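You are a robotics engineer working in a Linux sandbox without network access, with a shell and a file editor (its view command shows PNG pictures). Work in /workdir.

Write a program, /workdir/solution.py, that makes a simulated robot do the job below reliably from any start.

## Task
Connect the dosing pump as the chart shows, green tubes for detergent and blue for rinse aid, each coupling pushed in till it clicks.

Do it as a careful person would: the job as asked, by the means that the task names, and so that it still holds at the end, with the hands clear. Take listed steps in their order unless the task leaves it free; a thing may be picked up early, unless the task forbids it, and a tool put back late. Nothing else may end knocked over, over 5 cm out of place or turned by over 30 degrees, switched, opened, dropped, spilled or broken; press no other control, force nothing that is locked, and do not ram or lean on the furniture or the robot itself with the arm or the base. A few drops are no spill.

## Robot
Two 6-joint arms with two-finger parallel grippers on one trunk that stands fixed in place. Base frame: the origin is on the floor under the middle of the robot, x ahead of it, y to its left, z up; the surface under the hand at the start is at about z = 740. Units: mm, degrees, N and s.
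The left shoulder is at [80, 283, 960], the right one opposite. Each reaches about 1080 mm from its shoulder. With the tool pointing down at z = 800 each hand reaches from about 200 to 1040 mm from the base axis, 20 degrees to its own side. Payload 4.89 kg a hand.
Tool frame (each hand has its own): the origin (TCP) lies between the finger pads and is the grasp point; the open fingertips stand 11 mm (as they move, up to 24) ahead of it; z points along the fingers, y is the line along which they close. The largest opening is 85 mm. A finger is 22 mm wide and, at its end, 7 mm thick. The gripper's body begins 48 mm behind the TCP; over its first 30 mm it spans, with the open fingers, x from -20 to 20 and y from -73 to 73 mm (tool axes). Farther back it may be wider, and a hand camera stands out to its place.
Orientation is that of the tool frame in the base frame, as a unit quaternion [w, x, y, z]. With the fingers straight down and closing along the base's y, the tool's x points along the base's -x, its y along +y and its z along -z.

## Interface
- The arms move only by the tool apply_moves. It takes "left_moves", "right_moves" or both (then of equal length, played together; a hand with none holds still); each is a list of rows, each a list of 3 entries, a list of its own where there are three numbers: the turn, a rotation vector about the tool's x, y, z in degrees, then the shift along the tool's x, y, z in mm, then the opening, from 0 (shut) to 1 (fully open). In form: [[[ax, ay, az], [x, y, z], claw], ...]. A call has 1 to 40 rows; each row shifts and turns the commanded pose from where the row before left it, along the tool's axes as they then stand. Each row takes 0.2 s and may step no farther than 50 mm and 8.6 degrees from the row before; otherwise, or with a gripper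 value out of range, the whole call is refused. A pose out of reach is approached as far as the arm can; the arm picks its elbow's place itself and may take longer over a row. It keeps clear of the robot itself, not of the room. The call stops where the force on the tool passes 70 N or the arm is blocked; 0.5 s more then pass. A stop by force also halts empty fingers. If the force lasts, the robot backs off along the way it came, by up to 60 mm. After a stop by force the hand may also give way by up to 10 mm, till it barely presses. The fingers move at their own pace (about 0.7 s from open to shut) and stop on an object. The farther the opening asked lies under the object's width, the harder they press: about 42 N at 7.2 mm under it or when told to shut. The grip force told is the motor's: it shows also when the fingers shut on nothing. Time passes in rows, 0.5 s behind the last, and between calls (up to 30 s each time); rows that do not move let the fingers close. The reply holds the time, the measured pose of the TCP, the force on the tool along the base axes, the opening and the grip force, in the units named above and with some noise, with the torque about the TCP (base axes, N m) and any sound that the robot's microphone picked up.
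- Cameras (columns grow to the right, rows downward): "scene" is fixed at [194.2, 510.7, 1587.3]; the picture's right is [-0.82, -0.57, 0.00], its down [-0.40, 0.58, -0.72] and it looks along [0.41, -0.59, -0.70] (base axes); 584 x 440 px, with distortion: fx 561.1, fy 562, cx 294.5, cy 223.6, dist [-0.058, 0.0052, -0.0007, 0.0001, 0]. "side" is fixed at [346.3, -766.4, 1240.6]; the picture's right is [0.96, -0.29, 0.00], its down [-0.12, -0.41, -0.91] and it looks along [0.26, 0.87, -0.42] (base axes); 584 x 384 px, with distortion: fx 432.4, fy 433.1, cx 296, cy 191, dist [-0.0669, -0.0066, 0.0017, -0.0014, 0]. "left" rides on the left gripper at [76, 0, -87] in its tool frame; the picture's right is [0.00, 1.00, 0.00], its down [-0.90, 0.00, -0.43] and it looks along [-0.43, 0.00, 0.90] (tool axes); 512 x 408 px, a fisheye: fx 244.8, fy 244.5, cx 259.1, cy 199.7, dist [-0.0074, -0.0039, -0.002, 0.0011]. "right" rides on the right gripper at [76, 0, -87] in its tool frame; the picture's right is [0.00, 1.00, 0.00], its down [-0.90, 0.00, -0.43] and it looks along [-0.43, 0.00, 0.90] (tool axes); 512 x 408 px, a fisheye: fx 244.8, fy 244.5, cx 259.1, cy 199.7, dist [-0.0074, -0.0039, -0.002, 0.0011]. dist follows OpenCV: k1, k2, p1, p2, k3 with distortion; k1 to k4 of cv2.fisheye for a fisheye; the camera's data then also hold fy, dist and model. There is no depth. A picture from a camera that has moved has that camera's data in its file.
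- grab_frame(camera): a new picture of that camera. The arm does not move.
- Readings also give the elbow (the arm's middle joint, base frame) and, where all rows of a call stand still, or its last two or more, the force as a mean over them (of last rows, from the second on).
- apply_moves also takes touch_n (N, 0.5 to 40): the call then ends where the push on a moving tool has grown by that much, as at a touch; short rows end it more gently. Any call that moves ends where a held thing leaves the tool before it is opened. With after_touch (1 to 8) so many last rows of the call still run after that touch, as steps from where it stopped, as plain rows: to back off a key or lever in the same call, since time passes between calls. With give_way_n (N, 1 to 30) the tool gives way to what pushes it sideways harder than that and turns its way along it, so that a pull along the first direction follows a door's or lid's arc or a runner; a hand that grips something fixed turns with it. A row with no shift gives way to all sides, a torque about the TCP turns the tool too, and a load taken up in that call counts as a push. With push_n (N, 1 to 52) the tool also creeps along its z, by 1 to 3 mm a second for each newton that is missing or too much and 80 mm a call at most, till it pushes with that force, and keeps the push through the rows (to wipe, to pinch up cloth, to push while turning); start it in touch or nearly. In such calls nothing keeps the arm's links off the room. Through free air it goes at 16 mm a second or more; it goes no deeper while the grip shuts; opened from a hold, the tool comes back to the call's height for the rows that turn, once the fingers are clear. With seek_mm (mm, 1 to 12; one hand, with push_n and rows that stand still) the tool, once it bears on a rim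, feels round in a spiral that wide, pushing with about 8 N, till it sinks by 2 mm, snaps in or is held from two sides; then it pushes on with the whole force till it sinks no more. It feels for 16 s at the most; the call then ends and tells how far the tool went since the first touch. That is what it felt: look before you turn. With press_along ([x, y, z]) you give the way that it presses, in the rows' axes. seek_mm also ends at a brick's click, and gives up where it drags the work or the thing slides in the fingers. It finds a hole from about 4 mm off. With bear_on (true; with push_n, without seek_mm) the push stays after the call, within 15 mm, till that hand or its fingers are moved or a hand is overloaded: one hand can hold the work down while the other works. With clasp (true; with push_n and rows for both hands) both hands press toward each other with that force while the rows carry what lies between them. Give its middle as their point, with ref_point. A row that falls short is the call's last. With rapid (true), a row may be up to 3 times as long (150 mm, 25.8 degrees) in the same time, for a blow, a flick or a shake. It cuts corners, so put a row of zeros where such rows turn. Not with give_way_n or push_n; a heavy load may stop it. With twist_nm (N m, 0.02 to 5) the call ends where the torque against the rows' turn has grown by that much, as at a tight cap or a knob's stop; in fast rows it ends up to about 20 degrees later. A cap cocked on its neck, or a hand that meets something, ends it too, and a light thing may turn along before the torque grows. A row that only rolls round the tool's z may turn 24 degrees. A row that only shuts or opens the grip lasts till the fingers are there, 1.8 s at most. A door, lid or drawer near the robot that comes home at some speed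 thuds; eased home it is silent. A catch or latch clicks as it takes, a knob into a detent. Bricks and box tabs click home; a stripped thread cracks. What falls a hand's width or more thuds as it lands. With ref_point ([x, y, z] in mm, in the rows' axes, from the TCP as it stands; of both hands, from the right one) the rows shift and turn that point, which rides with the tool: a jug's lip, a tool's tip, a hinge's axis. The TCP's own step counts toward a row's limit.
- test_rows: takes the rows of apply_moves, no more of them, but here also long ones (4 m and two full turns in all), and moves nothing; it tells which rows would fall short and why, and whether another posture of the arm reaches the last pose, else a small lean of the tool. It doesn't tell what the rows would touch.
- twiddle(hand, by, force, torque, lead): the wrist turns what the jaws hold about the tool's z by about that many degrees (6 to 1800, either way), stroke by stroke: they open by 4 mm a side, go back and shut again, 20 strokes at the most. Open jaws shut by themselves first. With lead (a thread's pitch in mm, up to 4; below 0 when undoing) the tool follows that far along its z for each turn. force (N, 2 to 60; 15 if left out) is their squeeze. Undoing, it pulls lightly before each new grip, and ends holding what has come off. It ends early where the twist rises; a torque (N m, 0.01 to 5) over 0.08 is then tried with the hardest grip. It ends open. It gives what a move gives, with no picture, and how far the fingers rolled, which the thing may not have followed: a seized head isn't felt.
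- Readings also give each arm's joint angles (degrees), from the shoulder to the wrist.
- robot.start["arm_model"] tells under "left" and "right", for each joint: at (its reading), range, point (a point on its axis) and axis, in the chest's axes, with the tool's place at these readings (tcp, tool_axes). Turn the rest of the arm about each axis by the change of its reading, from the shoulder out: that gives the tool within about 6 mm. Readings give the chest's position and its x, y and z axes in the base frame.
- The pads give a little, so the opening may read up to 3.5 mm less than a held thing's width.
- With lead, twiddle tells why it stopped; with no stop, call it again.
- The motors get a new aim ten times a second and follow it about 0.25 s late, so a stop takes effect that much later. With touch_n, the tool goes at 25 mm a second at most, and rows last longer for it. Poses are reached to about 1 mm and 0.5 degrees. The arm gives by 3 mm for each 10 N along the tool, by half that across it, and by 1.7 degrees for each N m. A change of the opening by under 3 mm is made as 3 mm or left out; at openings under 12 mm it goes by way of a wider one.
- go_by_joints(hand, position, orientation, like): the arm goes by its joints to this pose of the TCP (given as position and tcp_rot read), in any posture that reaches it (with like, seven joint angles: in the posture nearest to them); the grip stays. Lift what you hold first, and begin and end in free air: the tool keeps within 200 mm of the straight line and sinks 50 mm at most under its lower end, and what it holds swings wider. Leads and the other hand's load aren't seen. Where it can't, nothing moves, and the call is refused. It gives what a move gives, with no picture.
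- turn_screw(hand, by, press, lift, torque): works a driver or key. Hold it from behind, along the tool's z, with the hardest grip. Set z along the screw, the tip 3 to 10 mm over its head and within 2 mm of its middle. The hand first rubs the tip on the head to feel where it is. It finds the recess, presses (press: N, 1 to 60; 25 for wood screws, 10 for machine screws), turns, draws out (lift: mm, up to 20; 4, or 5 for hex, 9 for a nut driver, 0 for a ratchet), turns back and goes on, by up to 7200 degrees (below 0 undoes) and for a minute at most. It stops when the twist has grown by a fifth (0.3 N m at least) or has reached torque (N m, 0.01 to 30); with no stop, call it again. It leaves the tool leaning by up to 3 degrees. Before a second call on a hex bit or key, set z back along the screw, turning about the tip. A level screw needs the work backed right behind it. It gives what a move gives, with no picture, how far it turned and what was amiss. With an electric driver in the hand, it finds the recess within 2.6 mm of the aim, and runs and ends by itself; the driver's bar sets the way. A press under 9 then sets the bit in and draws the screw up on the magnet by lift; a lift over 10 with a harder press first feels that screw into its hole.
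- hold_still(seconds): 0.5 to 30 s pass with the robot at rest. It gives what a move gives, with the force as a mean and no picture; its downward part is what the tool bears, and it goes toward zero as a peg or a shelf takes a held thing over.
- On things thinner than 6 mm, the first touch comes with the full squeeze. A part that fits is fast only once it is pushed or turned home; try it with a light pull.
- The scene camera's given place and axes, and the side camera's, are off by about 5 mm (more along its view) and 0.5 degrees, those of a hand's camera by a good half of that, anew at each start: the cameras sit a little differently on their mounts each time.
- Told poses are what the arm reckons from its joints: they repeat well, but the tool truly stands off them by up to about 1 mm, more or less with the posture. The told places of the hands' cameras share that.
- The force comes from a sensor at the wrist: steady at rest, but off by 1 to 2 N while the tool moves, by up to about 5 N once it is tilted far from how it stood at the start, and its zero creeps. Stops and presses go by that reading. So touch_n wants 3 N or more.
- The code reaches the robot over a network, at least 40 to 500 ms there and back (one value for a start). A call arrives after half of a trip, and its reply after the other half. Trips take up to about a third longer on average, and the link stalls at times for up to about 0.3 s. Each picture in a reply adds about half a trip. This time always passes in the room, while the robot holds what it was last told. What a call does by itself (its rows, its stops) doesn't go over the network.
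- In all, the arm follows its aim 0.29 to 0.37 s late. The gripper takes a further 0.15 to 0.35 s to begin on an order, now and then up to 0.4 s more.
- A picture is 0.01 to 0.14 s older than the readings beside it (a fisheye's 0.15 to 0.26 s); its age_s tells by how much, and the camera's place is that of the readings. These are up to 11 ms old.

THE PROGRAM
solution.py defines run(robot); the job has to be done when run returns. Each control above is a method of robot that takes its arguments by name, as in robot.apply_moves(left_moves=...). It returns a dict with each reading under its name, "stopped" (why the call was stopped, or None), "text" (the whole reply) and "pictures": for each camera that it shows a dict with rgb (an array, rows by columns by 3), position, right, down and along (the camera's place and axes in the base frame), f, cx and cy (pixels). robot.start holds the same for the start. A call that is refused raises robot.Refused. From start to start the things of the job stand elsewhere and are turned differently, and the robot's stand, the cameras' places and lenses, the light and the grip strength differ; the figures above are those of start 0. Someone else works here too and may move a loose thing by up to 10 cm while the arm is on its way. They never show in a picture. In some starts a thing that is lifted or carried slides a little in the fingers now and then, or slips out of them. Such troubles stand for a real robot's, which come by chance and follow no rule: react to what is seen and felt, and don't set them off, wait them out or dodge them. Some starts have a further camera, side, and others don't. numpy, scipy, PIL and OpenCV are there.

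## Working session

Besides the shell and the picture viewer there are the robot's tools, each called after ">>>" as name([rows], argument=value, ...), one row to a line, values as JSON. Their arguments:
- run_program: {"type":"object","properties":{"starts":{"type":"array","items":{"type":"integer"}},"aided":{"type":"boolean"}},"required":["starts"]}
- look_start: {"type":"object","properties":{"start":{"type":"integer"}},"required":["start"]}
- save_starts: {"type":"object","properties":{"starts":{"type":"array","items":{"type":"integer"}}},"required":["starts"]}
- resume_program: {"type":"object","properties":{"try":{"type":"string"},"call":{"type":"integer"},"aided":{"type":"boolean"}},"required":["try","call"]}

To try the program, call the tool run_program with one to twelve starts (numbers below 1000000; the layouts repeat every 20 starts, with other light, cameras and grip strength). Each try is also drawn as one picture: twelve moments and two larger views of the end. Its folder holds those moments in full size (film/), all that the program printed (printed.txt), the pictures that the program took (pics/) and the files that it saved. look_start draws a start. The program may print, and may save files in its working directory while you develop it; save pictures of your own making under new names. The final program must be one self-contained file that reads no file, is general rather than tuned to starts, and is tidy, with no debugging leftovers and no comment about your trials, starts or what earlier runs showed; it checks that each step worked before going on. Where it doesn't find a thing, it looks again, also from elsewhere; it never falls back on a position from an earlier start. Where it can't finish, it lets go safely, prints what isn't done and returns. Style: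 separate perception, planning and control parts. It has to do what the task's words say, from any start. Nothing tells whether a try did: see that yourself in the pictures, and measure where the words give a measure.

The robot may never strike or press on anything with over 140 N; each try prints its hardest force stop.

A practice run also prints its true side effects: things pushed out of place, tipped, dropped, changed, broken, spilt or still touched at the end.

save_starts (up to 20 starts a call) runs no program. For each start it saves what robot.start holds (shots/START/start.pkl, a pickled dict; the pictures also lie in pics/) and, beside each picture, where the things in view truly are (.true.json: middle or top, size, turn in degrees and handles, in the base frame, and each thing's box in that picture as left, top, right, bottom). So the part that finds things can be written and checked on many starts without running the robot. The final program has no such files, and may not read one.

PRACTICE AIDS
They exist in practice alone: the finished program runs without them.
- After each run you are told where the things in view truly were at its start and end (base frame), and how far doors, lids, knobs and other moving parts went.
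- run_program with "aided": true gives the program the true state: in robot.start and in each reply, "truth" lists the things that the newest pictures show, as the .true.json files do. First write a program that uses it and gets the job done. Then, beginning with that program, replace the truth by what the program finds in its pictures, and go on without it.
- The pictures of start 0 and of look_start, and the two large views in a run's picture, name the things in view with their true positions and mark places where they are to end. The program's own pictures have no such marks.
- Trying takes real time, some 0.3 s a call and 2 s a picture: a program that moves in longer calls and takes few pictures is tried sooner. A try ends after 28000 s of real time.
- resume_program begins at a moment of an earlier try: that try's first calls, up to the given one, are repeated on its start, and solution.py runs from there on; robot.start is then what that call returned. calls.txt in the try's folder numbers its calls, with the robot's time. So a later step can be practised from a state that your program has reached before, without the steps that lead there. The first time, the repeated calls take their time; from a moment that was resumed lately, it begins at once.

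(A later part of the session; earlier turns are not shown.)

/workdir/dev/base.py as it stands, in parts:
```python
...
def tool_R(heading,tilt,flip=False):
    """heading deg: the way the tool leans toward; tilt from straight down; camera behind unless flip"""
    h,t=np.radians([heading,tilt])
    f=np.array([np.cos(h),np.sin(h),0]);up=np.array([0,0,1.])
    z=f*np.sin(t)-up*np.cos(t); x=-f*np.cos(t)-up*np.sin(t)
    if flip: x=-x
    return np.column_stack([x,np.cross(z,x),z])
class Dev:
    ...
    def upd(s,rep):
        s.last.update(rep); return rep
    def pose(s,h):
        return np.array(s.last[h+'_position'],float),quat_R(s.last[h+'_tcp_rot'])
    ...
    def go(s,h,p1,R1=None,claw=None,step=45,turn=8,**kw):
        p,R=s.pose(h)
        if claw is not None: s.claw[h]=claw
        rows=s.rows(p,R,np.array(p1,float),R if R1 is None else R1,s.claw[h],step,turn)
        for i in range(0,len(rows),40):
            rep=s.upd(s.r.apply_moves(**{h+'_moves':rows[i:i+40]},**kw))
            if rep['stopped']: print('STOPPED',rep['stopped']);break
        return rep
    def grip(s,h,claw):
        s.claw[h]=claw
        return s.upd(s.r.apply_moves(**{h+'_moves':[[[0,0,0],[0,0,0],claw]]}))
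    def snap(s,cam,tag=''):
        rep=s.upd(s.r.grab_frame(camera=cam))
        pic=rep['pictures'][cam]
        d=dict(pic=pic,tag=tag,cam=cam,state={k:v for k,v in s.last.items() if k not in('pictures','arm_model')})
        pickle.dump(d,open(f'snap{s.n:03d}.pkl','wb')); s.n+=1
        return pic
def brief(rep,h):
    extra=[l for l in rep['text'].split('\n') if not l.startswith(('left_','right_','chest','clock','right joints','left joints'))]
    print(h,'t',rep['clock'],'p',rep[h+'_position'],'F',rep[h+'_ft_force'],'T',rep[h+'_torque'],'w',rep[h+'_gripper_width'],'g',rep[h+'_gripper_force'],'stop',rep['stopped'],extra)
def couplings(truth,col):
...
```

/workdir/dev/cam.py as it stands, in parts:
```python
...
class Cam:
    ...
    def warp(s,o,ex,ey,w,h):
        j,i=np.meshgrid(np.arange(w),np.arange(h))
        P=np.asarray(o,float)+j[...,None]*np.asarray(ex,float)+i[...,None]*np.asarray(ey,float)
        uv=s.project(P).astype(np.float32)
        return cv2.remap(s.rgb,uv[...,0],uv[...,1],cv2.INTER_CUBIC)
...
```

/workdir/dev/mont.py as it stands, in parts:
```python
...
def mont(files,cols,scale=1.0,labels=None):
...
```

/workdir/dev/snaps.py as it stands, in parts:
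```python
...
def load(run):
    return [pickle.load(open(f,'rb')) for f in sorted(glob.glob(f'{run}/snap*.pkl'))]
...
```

View /workdir/view/b.png

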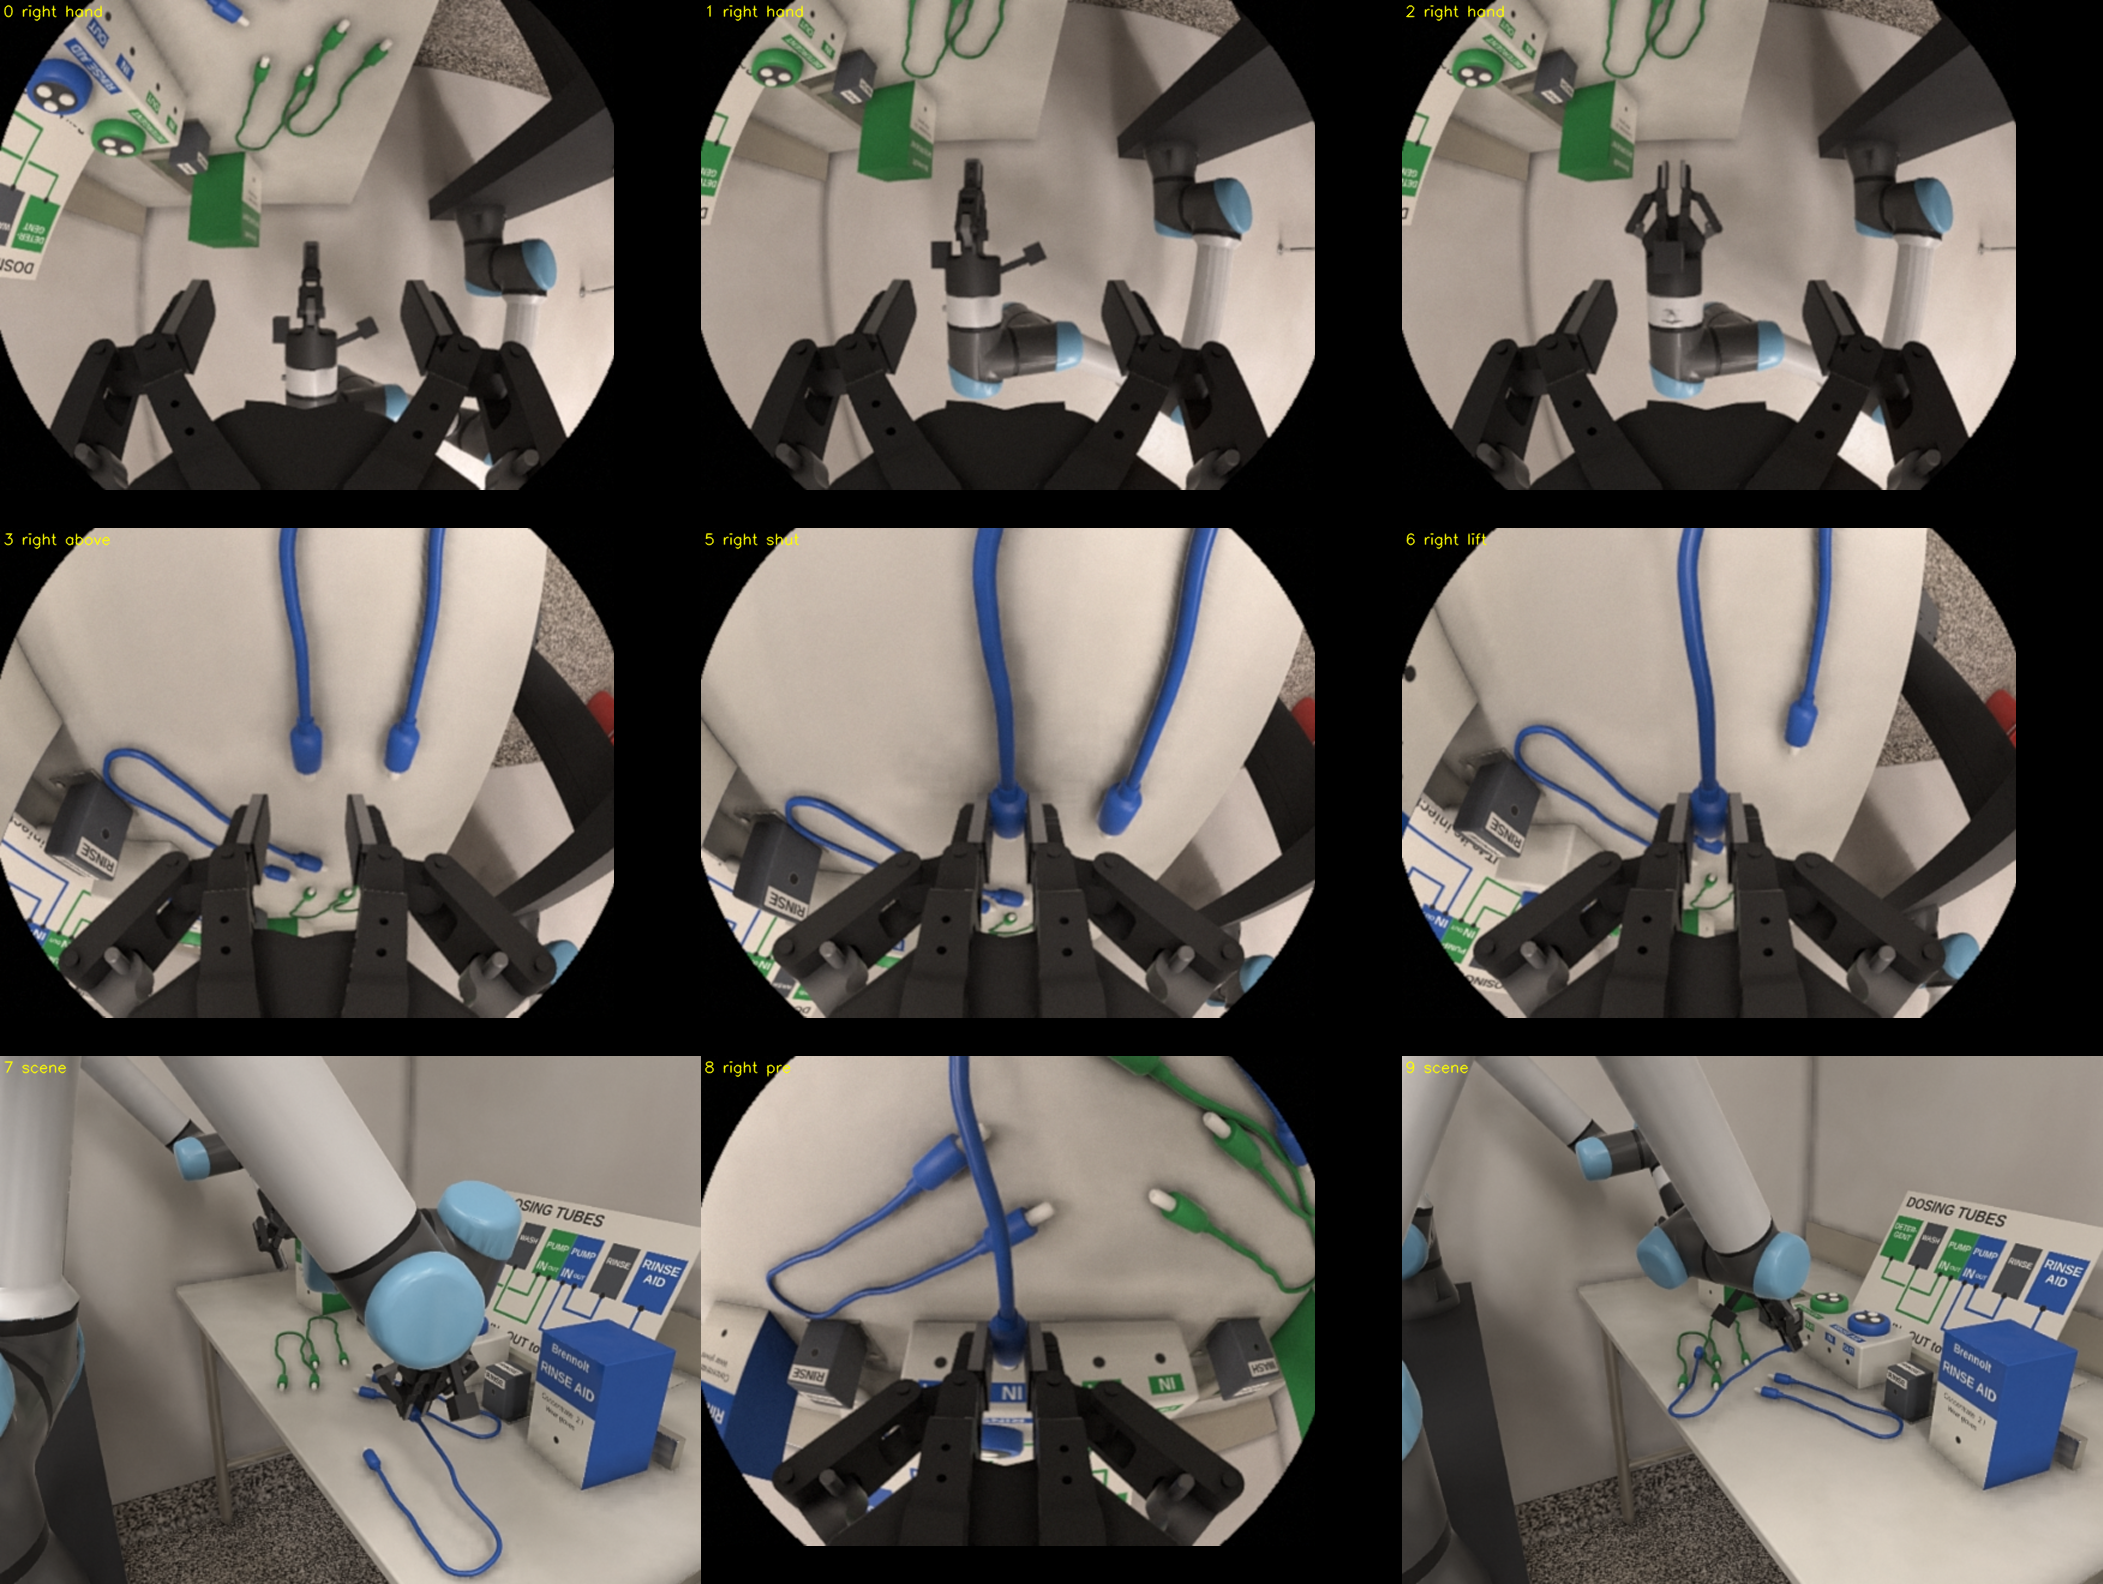

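View /workdir/view/a.png

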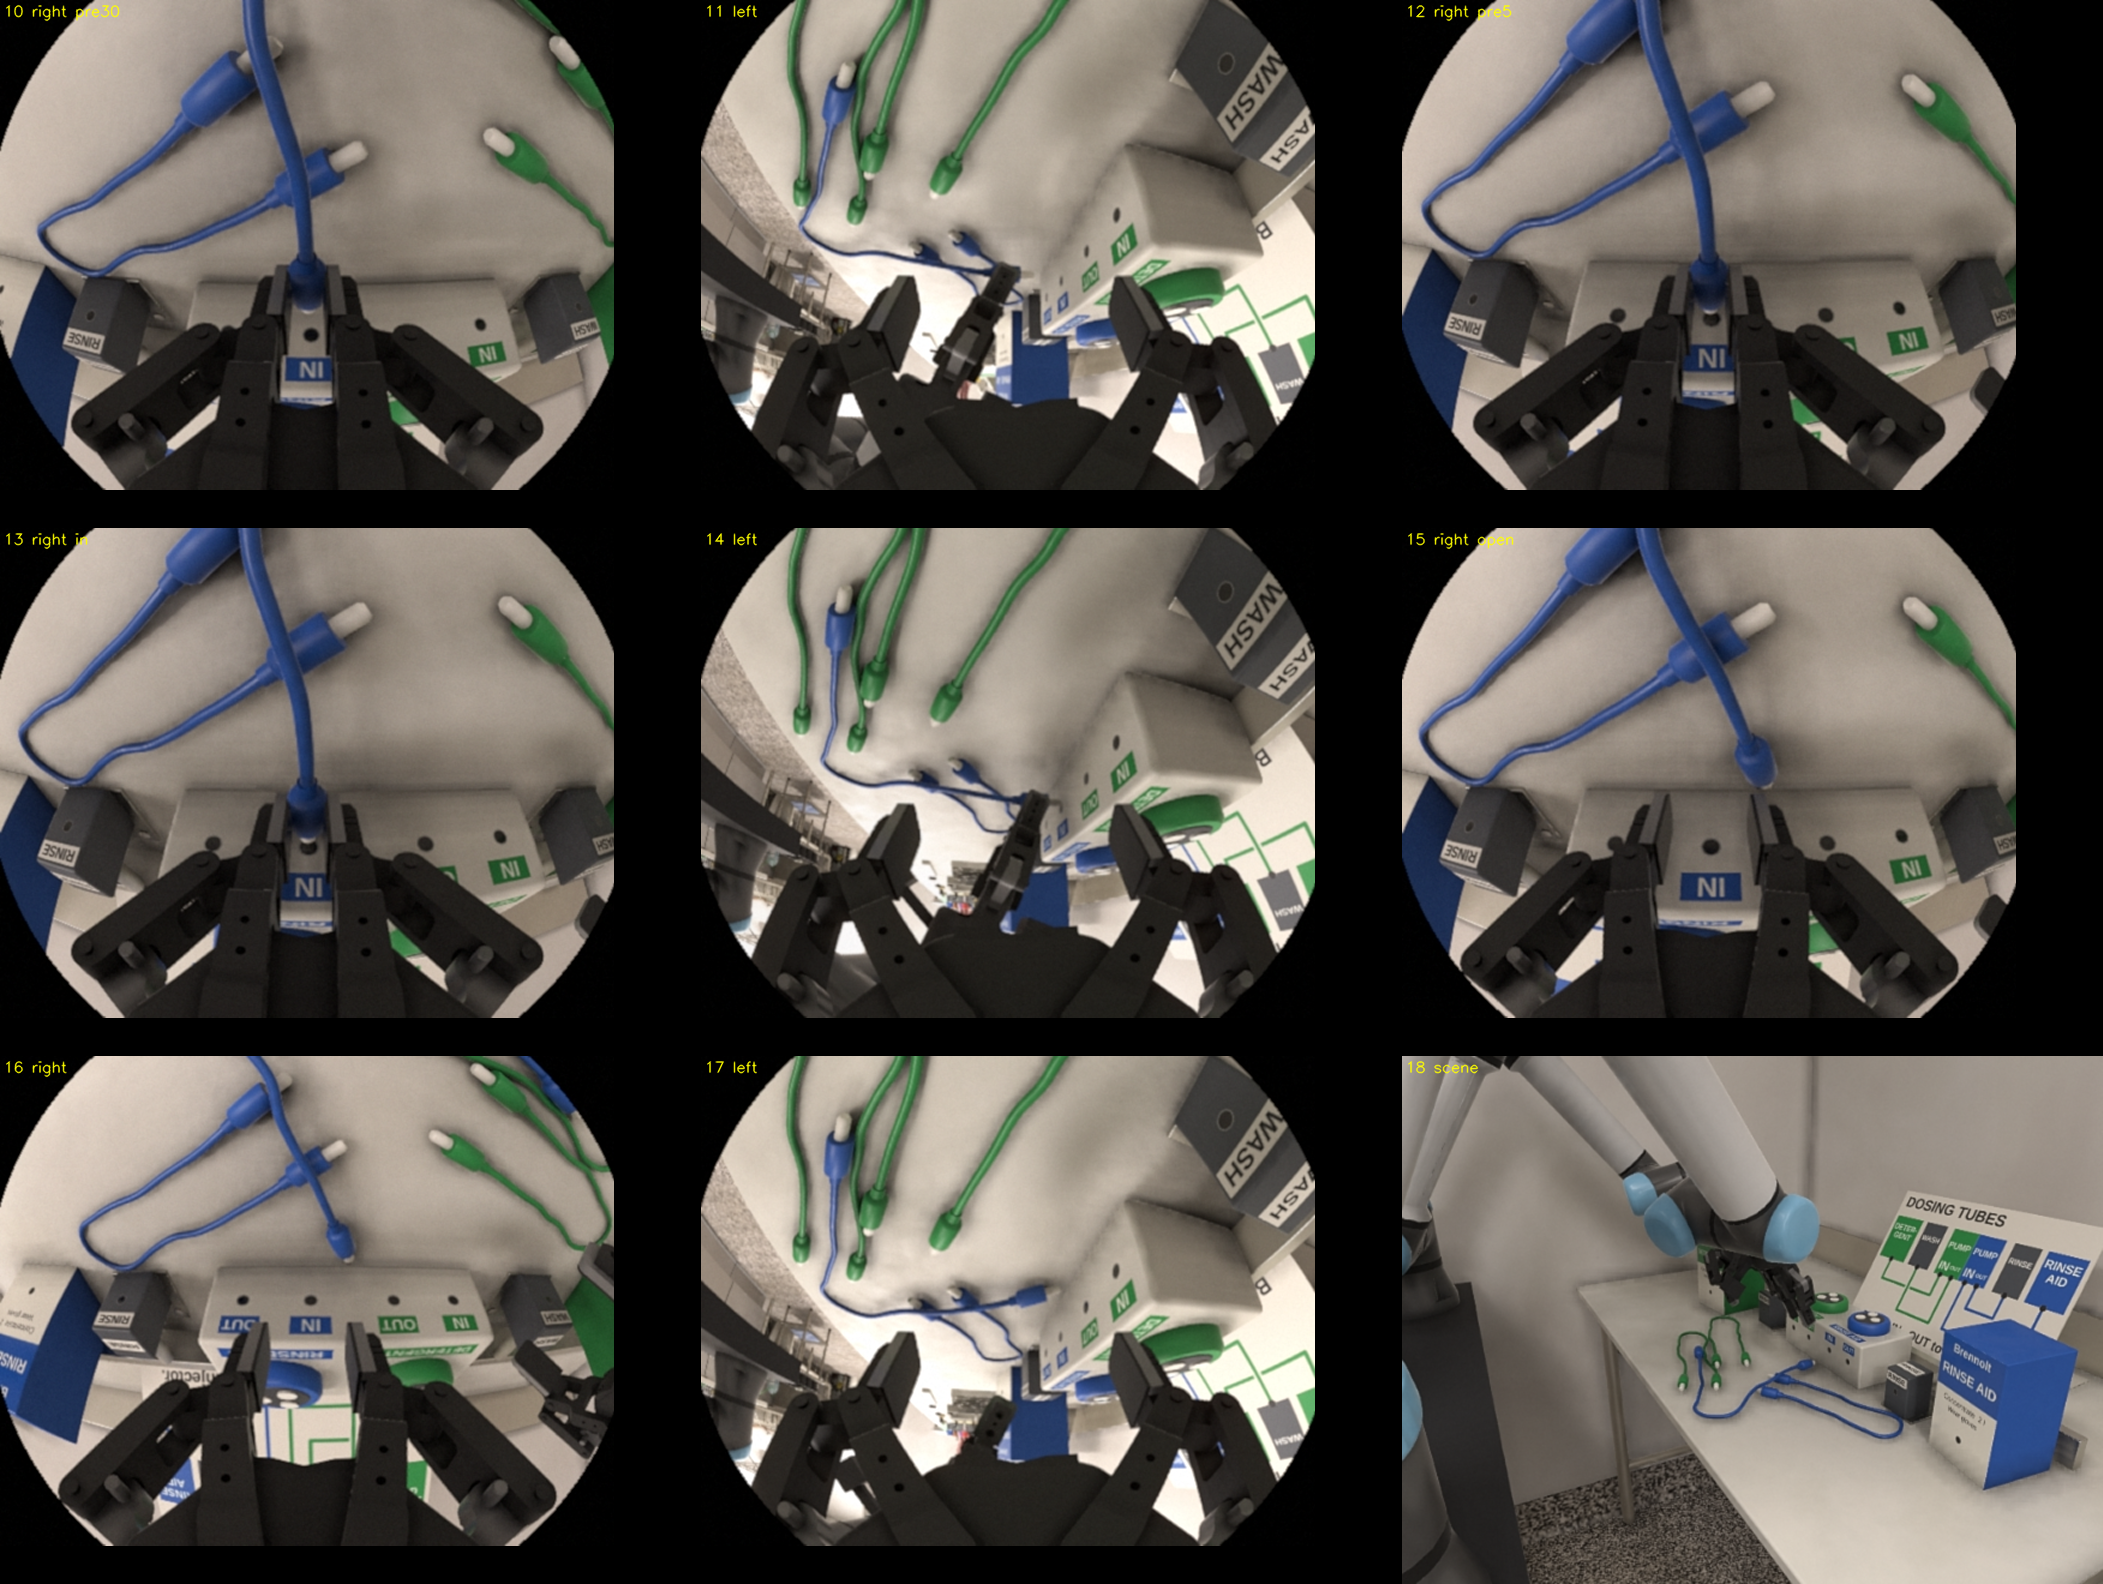

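```bash
cd /workdir; sed -n 15,32p runs/003_start3/calls.txt; cat > dev/e3.py <<'E'
def run(robot):
    d=Dev(robot); d.claw['right']=0
    port=np.array([691.9,-103.0,779.0]); R=tool_R(0,25)
    at=lambda s,y=0,z=0:port+[s-29,y,z]-R[:,2]*20.5
    def push(y,z,n):
        d.go('right',at(-4,y,z),R);d.go('right',at(-4,y,z),R)
        rep=d.go('right',at(16,y,z),R,step=2,touch_n=n); print('try',y,z,end=' ');brief(rep,'right')
        return rep['right_position'][0]
    for y,z in [(0,-3),(0,-2),(0,-1),(0,0),(0,1),(0,2),(0,3),(0,4),(-3,0.5),(-2,0.5),(-1,.5),(1,.5),(2,.5),(3,.5)]:
        push(y,z,5)
        if y==0 and z in(-3,0,3): d.snap('right',f'{y} {z}')
    d.go('right',at(-4,0,.5),R);d.go('right',at(-4,0,.5),R)
    for i in range(18):
        rep=d.upd(robot.apply_moves(right_moves=[[[0,0,0],(R.T@[1.5,0,0]).tolist(),0]])); brief(rep,'right')
        if abs(rep['right_ft_force'][0])>28:break
    d.snap('right','in');d.snap('left')
    for i in range(12):
        rep=d.upd(robot.apply_moves(right_moves=[[[0,0,0],(R.T@[-1.5,0,0]).tolist(),0]])); brief(rep,'right')
        if rep['right_ft_force'][0]>8:break
    rep=d.grip('right',0.42);brief(rep,'right');d.snap('right','open')
    d.go('right',d.pose('right')[0]-R[:,2]*80,R);d.snap('right');d.snap('left');d.snap('scene')
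E
cat dev/base.py dev/e3.py > solution.py
```

```text
15 23.8 s apply_moves
16 24.0 s grab_frame
17 25.8 s apply_moves
18 26.0 s grab_frame
19 26.4 s grab_frame
20 29.6 s apply_moves
21 29.8 s grab_frame
22 30.2 s grab_frame
23 31.6 s apply_moves
24 31.8 s grab_frame
25 33.4 s apply_moves
26 33.6 s grab_frame
27 34.8 s apply_moves
28 35.1 s grab_frame
29 36.3 s apply_moves
30 37.3 s apply_moves
31 38.4 s apply_moves
32 39.4 s apply_moves
```

>>> resume_program(try="runs/003_start3", call=26)

```text
start 3: the program ran to its end; ended at 127 s after 82 calls; force stops 0; side effects: none; picture: runs/004_start3/film.png
truly, at the start (base frame, mm): green dosing tube middle [511.0, 71.0, 744.0]; green coupling middle [449.0, -38.0, 748.0], turned -174.0 degrees; green coupling middle [496.0, -61.0, 748.0], turned -49.0 degrees; green dosing tube middle [598.0, 121.0, 744.0]; green coupling middle [529.0, 11.0, 748.0], turned 169.0 degrees; green coupling middle [577.0, -7.0, 748.0], turned -139.0 degrees; blue dosing tube middle [482.0, -419.0, 744.0]; blue coupling middle [474.0, -289.0, 748.0], turned -169.0 degrees; blue coupling middle [526.0, -297.0, 748.0], turned -155.0 degrees; blue dosing tube middle [634.0, -227.0, 744.0]; blue coupling middle [554.0, -132.0, 748.0], turned -107.0 degrees; blue coupling middle [595.0, -101.0, 748.0], turned -98.0 degrees; detergent box middle [691.0, 285.0, 825.0], turned -82.0 degrees; rinse aid box middle [730.0, -412.0, 825.0], turned -97.0 degrees
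truly, at the end (base frame, mm): green dosing tube middle [511.0, 71.0, 744.0]; green coupling middle [447.0, -37.0, 748.0], turned -177.0 degrees; green coupling middle [496.0, -61.0, 748.0], turned -39.0 degrees; green dosing tube middle [598.0, 121.0, 744.0]; green coupling middle [529.0, 11.0, 748.0], turned 170.0 degrees; green coupling middle [577.0, -7.0, 748.0], turned -139.0 degrees; blue dosing tube middle [516.0, -94.0, 753.0]; blue coupling middle [516.0, 61.0, 748.0], turned 160.0 degrees; blue coupling middle [678.0, -102.0, 780.0], turned -150.0 degrees; blue dosing tube middle [634.0, -227.0, 744.0]; blue coupling middle [554.0, -132.0, 748.0], turned -127.0 degrees; blue coupling middle [595.0, -101.0, 748.0], turned -98.0 degrees; detergent box middle [691.0, 285.0, 825.0], turned -82.0 degrees; tube chart middle [951.0, -143.0, 873.0], turned -87.0 degrees; rinse aid box middle [730.0, -412.0, 825.0], turned -97.0 degrees
1] w 15.6 g 34.8 stop None []
right t 99.0 p [657.7, -102.4, 799.3] F [-5.8, 2.0, 2.8] T [0.14, -0.01, 0.12] w 15.6 g 35.0 stop None []
right t 100.1 p [659.1, -102.3, 799.4] F [-6.5, 2.1, 2.6] T [0.05, -0.03, 0.07] w 15.6 g 34.2 stop None []
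right t 101.2 p [660.0, -102.2, 799.3] F [-8.2, 1.4, 3.7] T [0.11, -0.01, 0.1] w 15.6 g 34.7 stop None []
right t 102.2 p [662.3, -102.3, 799.6] F [-6.0, 3.0, 2.8] T [0.12, 0.0, 0.13] w 15.6 g 34.6 stop None []
right t 103.3 p [663.3, -102.3, 799.4] F [-8.5, 1.9, 3.5] T [0.07, -0.01, 0.07] w 15.6 g 34.6 stop None []
right t 104.4 p [663.8, -102.2, 799.7] F [-10.8, 2.4, 4.0] T [0.09, 0.09, 0.11] w 15.6 g 34.7 stop None []
right t 105.4 p [665.0, -102.2, 799.8] F [-15.5, 0.5, 4.8] T [0.14, 0.05, 0.09] w 15.6 g 35.1 stop None []
right t 106.5 p [665.3, -102.2, 799.8] F [-16.9, 0.5, 5.0] T [0.14, 0.07, 0.09] w 15.6 g 34.6 stop None []
right t 107.5 p [668.4, -102.2, 799.5] F [-9.5, 2.1, 3.2] T [0.19, -0.06, 0.15] w 15.6 g 34.9 stop None ['heard: snap']
right t 108.6 p [669.2, -102.2, 799.5] F [-13.1, 2.0, 4.3] T [0.15, -0.06, 0.11] w 15.6 g 34.1 stop None []
right t 109.7 p [669.2, -102.2, 799.6] F [-17.7, 0.4, 5.5] T [0.16, -0.02, 0.07] w 15.6 g 35.4 stop None []
right t 110.7 p [669.4, -102.1, 799.6] F [-24.2, 0.3, 5.9] T [0.09, 0.06, 0.02] w 15.6 g 34.7 stop None []
right t 111.8 p [669.5, -102.1, 799.5] F [-26.4, 1.0, 6.0] T [0.11, 0.1, 0.03] w 15.6 g 35.0 stop None []
right t 113.6 p [669.5, -102.1, 799.4] F [-24.1, -0.3, 6.0] T [0.16, 0.12, 0.05] w 15.6 g 34.9 stop None []
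right t 114.7 p [669.5, -102.1, 799.4] F [-19.4, 1.6, 3.1] T [0.12, 0.09, 0.05] w 15.6 g 35.1 stop None []
right t 115.7 p [669.4, -102.2, 799.3] F [-13.4, 2.1, 4.0] T [0.14, 0.03, 0.08] w 15.6 g 34.3 stop None []
right t 116.8 p [669.3, -102.2, 799.3] F [-8.1, 3.9, 1.6] T [0.15, 0.06, 0.11] w 15.6 g 34.9 stop None []
right t 117.8 p [669.3, -102.2, 799.2] F [-6.7, 2.6, 3.4] T [0.18, -0.04, 0.13] w 15.6 g 34.9 stop None []
right t 118.9 p [669.2, -102.2, 799.1] F [0.0, 3.1, 0.1] T [0.2, -0.12, 0.16] w 15.6 g 35.2 stop None []
right t 120.0 p [669.0, -102.3, 799.0] F [4.1, 4.5, -0.5] T [0.21, -0.12, 0.19] w 15.6 g 35.4 stop None []
right t 121.0 p [669.0, -102.4, 798.8] F [6.3, 3.9, -1.4] T [0.17, -0.23, 0.18] w 15.6 g 35.3 stop None []
right t 122.1 p [667.1, -102.4, 798.9] F [8.7, 4.1, -1.7] T [0.16, -0.22, 0.18] w 15.6 g 35.1 stop None []
right t 124.2 p [667.1, -102.4, 798.9] F [-0.5, -0.5, -0.3] T [0.07, -0.09, 0.02] w 35.6 g 0.1 stop None []
```

```bash
cd /workdir; R=$(ls -d runs/* | tail -1); echo $R; cut -c1-300 $R/printed.txt | head -22; python3 - <<'E'
import sys;sys.path.insert(0,'dev')
from cam import *;from snaps import *
S=load('runs/004_start3')
ims=[S[i]['pic']['rgb'][190:330,190:330,::-1] for i in (0,1,2,3,5)]+[S[4]['pic']['rgb'][170:310,190:330,::-1]]
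cv2.imwrite('view/a.png',mont(ims,3,4))
S=load('runs/003_start3')
ims=[]
for k,ex in ((0,[1,0,0]),(1,[1,0,0]),(2,[1,0,0])):
    c=Cam(S[k]['pic']);p=np.array(S[k]['state']['left_position'])
    im=c.warp(p+[-150,0,300],[.6,0,0],[0,0,-.6],500,600)[...,::-1].copy()
    im=np.clip(im*1.3,0,255).astype(np.uint8)
    for x in range(-150,151,25): cv2.line(im,(int((x+150)/.6),0),(int((x+150)/.6),600),(0,0,255) if x==0 else (0,160,160))
    for z in range(-50,301,25): cv2.line(im,(0,int((300-z)/.6)),(500,int((300-z)/.6)),(0,0,255) if z==0 else (0,160,160))
    ims.append(im)
cv2.imwrite('view/b.png',mont(ims,3))
E
```

```text
runs/004_start3
STOPPED stopped in row 5 (right hand): the force on the tool changed by as much as was asked; the commanded pose now lies on the row's line, as far along as the tool got
try 0 -3 right t 37.7 p [655.1, -103.2, 794.1] F [-1.4, -0.1, -0.1] T [0.03, -0.08, 0.02] w 15.6 g 34.8 stop stopped in row 5 (right hand): the force on the tool changed by as much as was asked; the commanded pose now lies on the row's line, as far along as the tool got ["stopped in row 5 (right han
STOPPED stopped in row 5 (right hand): the force on the tool changed by as much as was asked; the commanded pose now lies on the row's line, as far along as the tool got
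try 0 -2 right t 41.9 p [654.8, -102.8, 794.6] F [-0.6, 0.1, -0.5] T [-0.02, 0.0, -0.01] w 15.6 g 34.5 stop stopped in row 5 (right hand): the force on the tool changed by as much as was asked; the commanded pose now lies on the row's line, as far along as the tool got ["stopped in row 5 (right hand
STOPPED stopped in row 5 (right hand): the force on the tool changed by as much as was asked; the commanded pose now lies on the row's line, as far along as the tool got
try 0 -1 right t 45.7 p [654.9, -102.9, 796.8] F [-0.5, -0.3, -0.7] T [0.03, -0.02, -0.01] w 15.6 g 35.0 stop stopped in row 5 (right hand): the force on the tool changed by as much as was asked; the commanded pose now lies on the row's line, as far along as the tool got ["stopped in row 5 (right ha
STOPPED stopped in row 5 (right hand): the force on the tool changed by as much as was asked; the commanded pose now lies on the row's line, as far along as the tool got
try 0 0 right t 49.6 p [655.0, -103.0, 797.2] F [-0.9, -0.6, 0.2] T [0.05, -0.01, 0.01] w 15.6 g 35.2 stop stopped in row 5 (right hand): the force on the tool changed by as much as was asked; the commanded pose now lies on the row's line, as far along as the tool got ["stopped in row 5 (right hand)
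STOPPED stopped in row 6 (right hand): the force on the tool changed by as much as was asked; the commanded pose now lies on the row's line, as far along as the tool got
try 0 1 right t 54.0 p [656.9, -102.2, 799.3] F [-0.6, 0.3, 0.7] T [-0.01, -0.05, -0.01] w 15.6 g 34.4 stop stopped in row 6 (right hand): the force on the tool changed by as much as was asked; the commanded pose now lies on the row's line, as far along as the tool got ["stopped in row 6 (right hand
STOPPED stopped in row 7 (right hand): the force on the tool changed by as much as was asked; the commanded pose now lies on the row's line, as far along as the tool got
try 0 2 right t 58.4 p [658.5, -102.1, 799.5] F [-1.5, -0.1, -0.8] T [0.02, 0.03, 0.0] w 15.6 g 34.7 stop stopped in row 7 (right hand): the force on the tool changed by as much as was asked; the commanded pose now lies on the row's line, as far along as the tool got ["stopped in row 7 (right hand):
STOPPED stopped in row 6 (right hand): the force on the tool changed by as much as was asked; the commanded pose now lies on the row's line, as far along as the tool got
try 0 3 right t 62.5 p [657.4, -102.3, 799.7] F [-0.2, 0.0, -0.3] T [0.14, 0.06, 0.08] w 15.6 g 34.8 stop stopped in row 6 (right hand): the force on the tool changed by as much as was asked; the commanded pose now lies on the row's line, as far along as the tool got ["stopped in row 6 (right hand):
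STOPPED stopped in row 6 (right hand): the force on the tool changed by as much as was asked; the commanded pose now lies on the row's line, as far along as the tool got
try 0 4 right t 67.0 p [656.9, -102.9, 800.4] F [-0.4, 0.4, -1.0] T [0.08, 0.04, 0.03] w 15.6 g 34.6 stop stopped in row 6 (right hand): the force on the tool changed by as much as was asked; the commanded pose now lies on the row's line, as far along as the tool got ["stopped in row 6 (right hand):
STOPPED stopped in row 5 (right hand): the force on the tool changed by as much as was asked; the commanded pose now lies on the row's line, as far along as the tool got
try -3 0.5 right t 70.9 p [655.0, -105.8, 798.5] F [-0.5, -0.4, -1.3] T [0.04, 0.0, 0.02] w 15.6 g 34.8 stop stopped in row 5 (right hand): the force on the tool changed by as much as was asked; the commanded pose now lies on the row's line, as far along as the tool got ["stopped in row 5 (right han
STOPPED stopped in row 5 (right hand): the force on the tool changed by as much as was asked; the commanded pose now lies on the row's line, as far along as the tool got
try -2 0.5 right t 74.7 p [654.8, -105.0, 797.6] F [-0.9, 0.0, -0.2] T [-0.04, -0.06, -0.02] w 15.6 g 34.7 stop stopped in row 5 (right hand): the force on the tool changed by as much as was asked; the commanded pose now lies on the row's line, as far along as the tool got ["stopped in row 5 (right 
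STOPPED stopped in row 5 (right hand): the force on the tool changed by as much as was asked; the commanded pose now lies on the row's line, as far along as the tool got
try -1 0.5 right t 78.6 p [654.9, -104.4, 798.1] F [-0.9, -0.7, -0.2] T [0.1, -0.02, 0.04] w 15.6 g 34.0 stop stopped in row 5 (right hand): the force on the tool changed by as much as was asked; the commanded pose now lies on the row's line, as far along as the tool got ["stopped in row 5 (right ha
```

View /workdir/view/a.png

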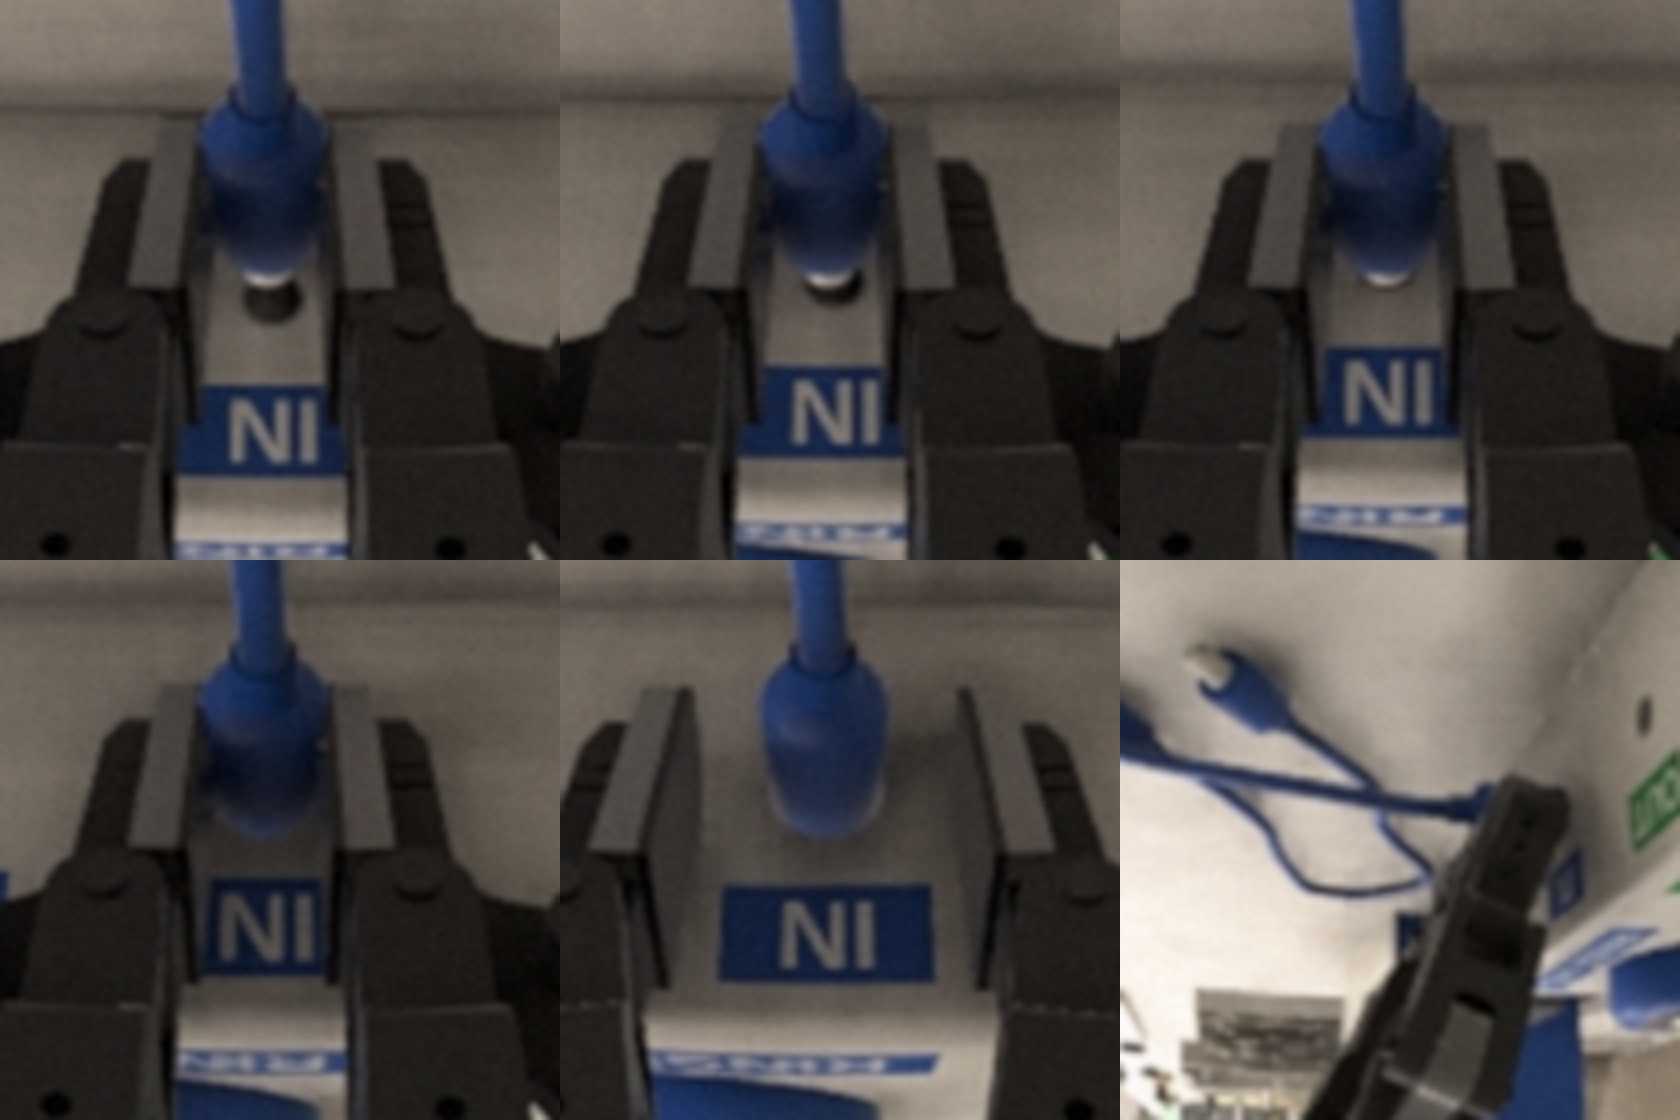

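View /workdir/view/b.png

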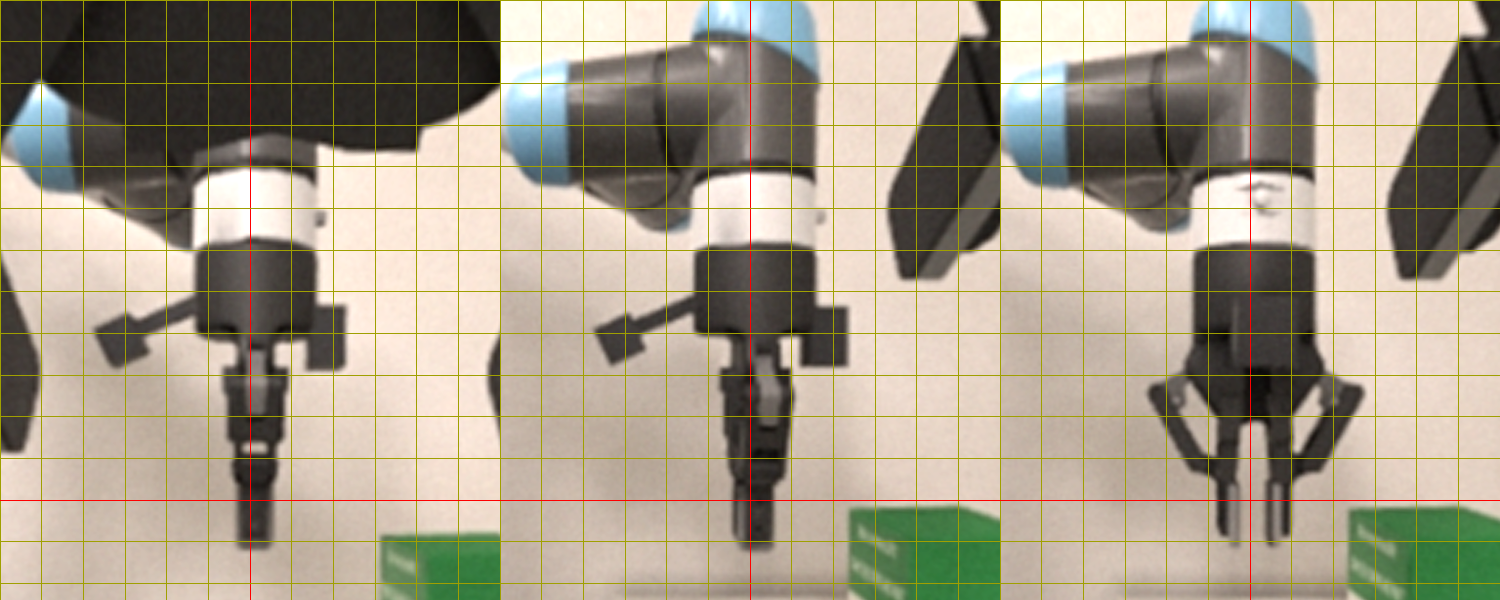

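```bash
cd /workdir; cat > dev/e4.py <<'E'
def run(robot):
    d=Dev(robot); T=robot.start['truth']
    h='right'
    d.go('left',[450,350,1050],tool_R(-50,30))
    cs=couplings(T,'blue'); cs.sort(key=lambda c:c[0][0])
    c,a=cs[1]
    box=[t for t in T if t['name']=='rinse aid box'][0]
    hd=np.degrees(np.arctan2(a[1],a[0])); R=tool_R(hd,28)
    g=c-a*5; tcp=g-R[:,2]*20.5
    d.go(h,[tcp[0],tcp[1],1000],R,claw=0.42)
    d.go(h,tcp+[0,0,20],R); d.go(h,tcp+[0,0,3],R)
    rep=d.go(h,tcp,R,touch_n=4); rep=d.grip(h,0); brief(rep,h); z0=rep[h+'_position'][2]
    for z in (80,160,240,320):
        d.go(h,tcp+[0,0,z],R,step=20); d.snap('left',z); d.snap('scene',z)
    bh=box['yaw']+90; n=np.array([np.cos(np.radians(bh)),np.sin(np.radians(bh)),0])
    port=np.array(box['centre'])-55*n; port[2]=748+32+(z0-tcp[2])
    R=tool_R(bh,28)
    at=lambda s:port+n*(s-29)-R[:,2]*20.5
    d.go(h,at(-60)+[0,0,280],R,step=15,turn=5); d.snap('left','turned')
    d.go(h,at(-40),R,step=15); d.snap(h);d.snap('left','down'); d.snap('scene')
    d.go(h,at(-5),R);d.go(h,at(-5),R); d.snap(h)
    for i in range(30):
        rep=d.upd(robot.apply_moves(right_moves=[[[0,0,0],(R.T@n*2).tolist(),0]])); brief(rep,h)
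        print('      ',[(t['centre'],t['yaw']) for t in rep['truth'] if t['name']=='rinse aid box'])
        if abs(rep['right_ft_force'][0])>28 or 'snap' in rep['text']:break
    d.snap(h,'in')
    rep=d.grip(h,0.42);brief(rep,h);d.snap(h,'open')
    d.go(h,d.pose(h)[0]-R[:,2]*150,R);d.snap(h);d.snap('scene')
E
cat dev/base.py dev/e4.py > solution.py
```

```text
(no output)
```

>>> run_program(starts=[2], aided=true)

```text
start 2: the program ran to its end; ended at 49 s after 53 calls; force stops 0; side effects: none; picture: runs/005_start2/film.png
truly, at the start (base frame, mm): green dosing tube middle [469.0, 120.0, 744.0]; green coupling middle [489.0, -8.0, 748.0], turned -146.0 degrees; green coupling middle [537.0, 10.0, 748.0], turned -109.0 degrees; green dosing tube middle [627.0, 220.0, 744.0]; green coupling middle [595.0, 94.0, 748.0], turned -169.0 degrees; green coupling middle [647.0, 92.0, 748.0], turned -131.0 degrees; blue dosing tube middle [472.0, -212.0, 744.0]; blue coupling middle [437.0, -87.0, 748.0], turned -156.0 degrees; blue coupling middle [489.0, -83.0, 748.0], turned -142.0 degrees; blue dosing tube middle [627.0, -330.0, 744.0]; blue coupling middle [580.0, -217.0, 748.0], turned -123.0 degrees; blue coupling middle [629.0, -198.0, 748.0], turned -137.0 degrees; detergent box middle [724.0, 310.0, 825.0], turned -62.0 degrees; rinse aid box middle [716.0, -349.0, 825.0], turned -67.0 degrees
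truly, at the end (base frame, mm): green dosing tube middle [469.0, 120.0, 744.0]; green coupling middle [489.0, -8.0, 748.0], turned -146.0 degrees; green coupling middle [537.0, 10.0, 748.0], turned -109.0 degrees; green dosing tube middle [627.0, 220.0, 744.0]; green coupling middle [595.0, 94.0, 748.0], turned -169.0 degrees; green coupling middle [647.0, 92.0, 748.0], turned -131.0 degrees; blue dosing tube middle [523.0, -423.0, 752.0]; blue coupling middle [476.0, -279.0, 748.0], turned -173.0 degrees; blue coupling middle [670.0, -367.0, 780.0], turned -119.0 degrees; blue dosing tube middle [627.0, -330.0, 744.0]; blue coupling middle [580.0, -217.0, 748.0], turned -124.0 degrees; blue coupling middle [629.0, -198.0, 748.0], turned -136.0 degrees; rinse aid box middle [730.0, -342.0, 825.0], turned -68.0 degrees; steel baffle middle [665.0, -584.0, 749.0], turned -90.0 degrees; steel baffle middle [665.0, -646.0, 749.0], turned -90.0 degrees; detergent box middle [724.0, 310.0, 825.0], turned -62.0 degrees
384.1, 798.2] F [-5.8, -0.2, -2.9] T [-0.13, -0.03, -0.07] w 15.6 g 28.7 stop None []
       [([716.0, -349.0, 825.0], -67.0)]
right t 33.4 p [634.7, -383.7, 798.1] F [-7.9, -0.9, -2.6] T [-0.17, -0.01, -0.09] w 15.6 g 29.3 stop None []
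       [([716.0, -349.0, 825.0], -67.0)]
right t 34.2 p [637.0, -382.7, 798.3] F [-5.9, -0.1, -2.6] T [-0.16, 0.01, -0.07] w 15.6 g 28.2 stop None []
       [([716.0, -349.0, 825.0], -67.0)]
right t 35.0 p [637.8, -382.5, 798.1] F [-10.3, 0.1, -1.4] T [-0.18, 0.01, -0.04] w 15.6 g 28.9 stop None []
       [([716.0, -349.0, 825.0], -67.0)]
right t 35.9 p [638.3, -382.2, 798.2] F [-12.0, -2.4, -1.4] T [-0.2, 0.05, -0.08] w 15.6 g 28.6 stop None []
       [([716.0, -349.0, 825.0], -67.0)]
right t 36.7 p [640.5, -381.6, 798.2] F [-14.0, -3.2, 0.6] T [-0.12, -0.03, -0.06] w 15.6 g 28.5 stop None []
       [([717.0, -349.0, 825.0], -67.0)]
right t 37.5 p [642.9, -380.7, 798.1] F [-11.9, -3.2, -1.4] T [-0.18, 0.1, -0.09] w 15.6 g 28.9 stop None []
       [([719.0, -348.0, 825.0], -67.0)]
right t 38.3 p [646.9, -379.4, 798.0] F [-5.5, -1.2, -3.0] T [-0.19, 0.05, -0.12] w 15.6 g 28.8 stop None []
       [([723.0, -346.0, 825.0], -67.0)]
right t 39.2 p [648.3, -378.2, 798.0] F [-6.0, -1.6, -3.0] T [-0.26, 0.0, -0.19] w 15.6 g 29.0 stop None []
       [([725.0, -345.0, 825.0], -67.0)]
right t 40.0 p [650.1, -377.4, 798.1] F [-4.8, -1.4, -3.9] T [-0.22, 0.09, -0.12] w 15.6 g 28.9 stop None []
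       [([727.0, -344.0, 825.0], -67.0)]
right t 40.8 p [651.4, -376.6, 798.2] F [-3.4, -1.1, -7.1] T [-0.2, 0.23, -0.12] w 15.6 g 28.7 stop None []
       [([728.0, -344.0, 825.0], -67.0)]
right t 41.6 p [652.8, -376.2, 798.1] F [-9.7, -0.9, -3.1] T [-0.16, 0.09, -0.05] w 15.6 g 28.2 stop None []
       [([729.0, -343.0, 825.0], -67.0)]
right t 42.5 p [652.8, -375.3, 798.3] F [-14.1, -2.9, -2.5] T [-0.21, 0.12, -0.08] w 15.6 g 28.4 stop None []
       [([729.0, -343.0, 825.0], -67.0)]
right t 43.3 p [653.7, -374.3, 798.3] F [-19.6, -2.6, -1.8] T [-0.22, 0.2, -0.03] w 15.6 g 28.9 stop None []
       [([730.0, -342.0, 825.0], -68.0)]
right t 44.1 p [655.7, -373.2, 798.3] F [-17.5, 0.0, -1.7] T [-0.22, 0.25, -0.05] w 15.6 g 28.7 stop None []
       [([730.0, -342.0, 825.0], -68.0)]
right t 45.0 p [657.1, -372.5, 798.5] F [-19.6, -2.0, -1.4] T [-0.18, 0.22, -0.05] w 15.6 g 28.3 stop None ['heard: snap']
       [([730.0, -342.0, 825.0], -68.0)]
right t 46.9 p [657.1, -372.5, 798.6] F [-1.2, 1.1, -1.1] T [-0.08, -0.22, -0.13] w 35.6 g 0.1 stop None []
```

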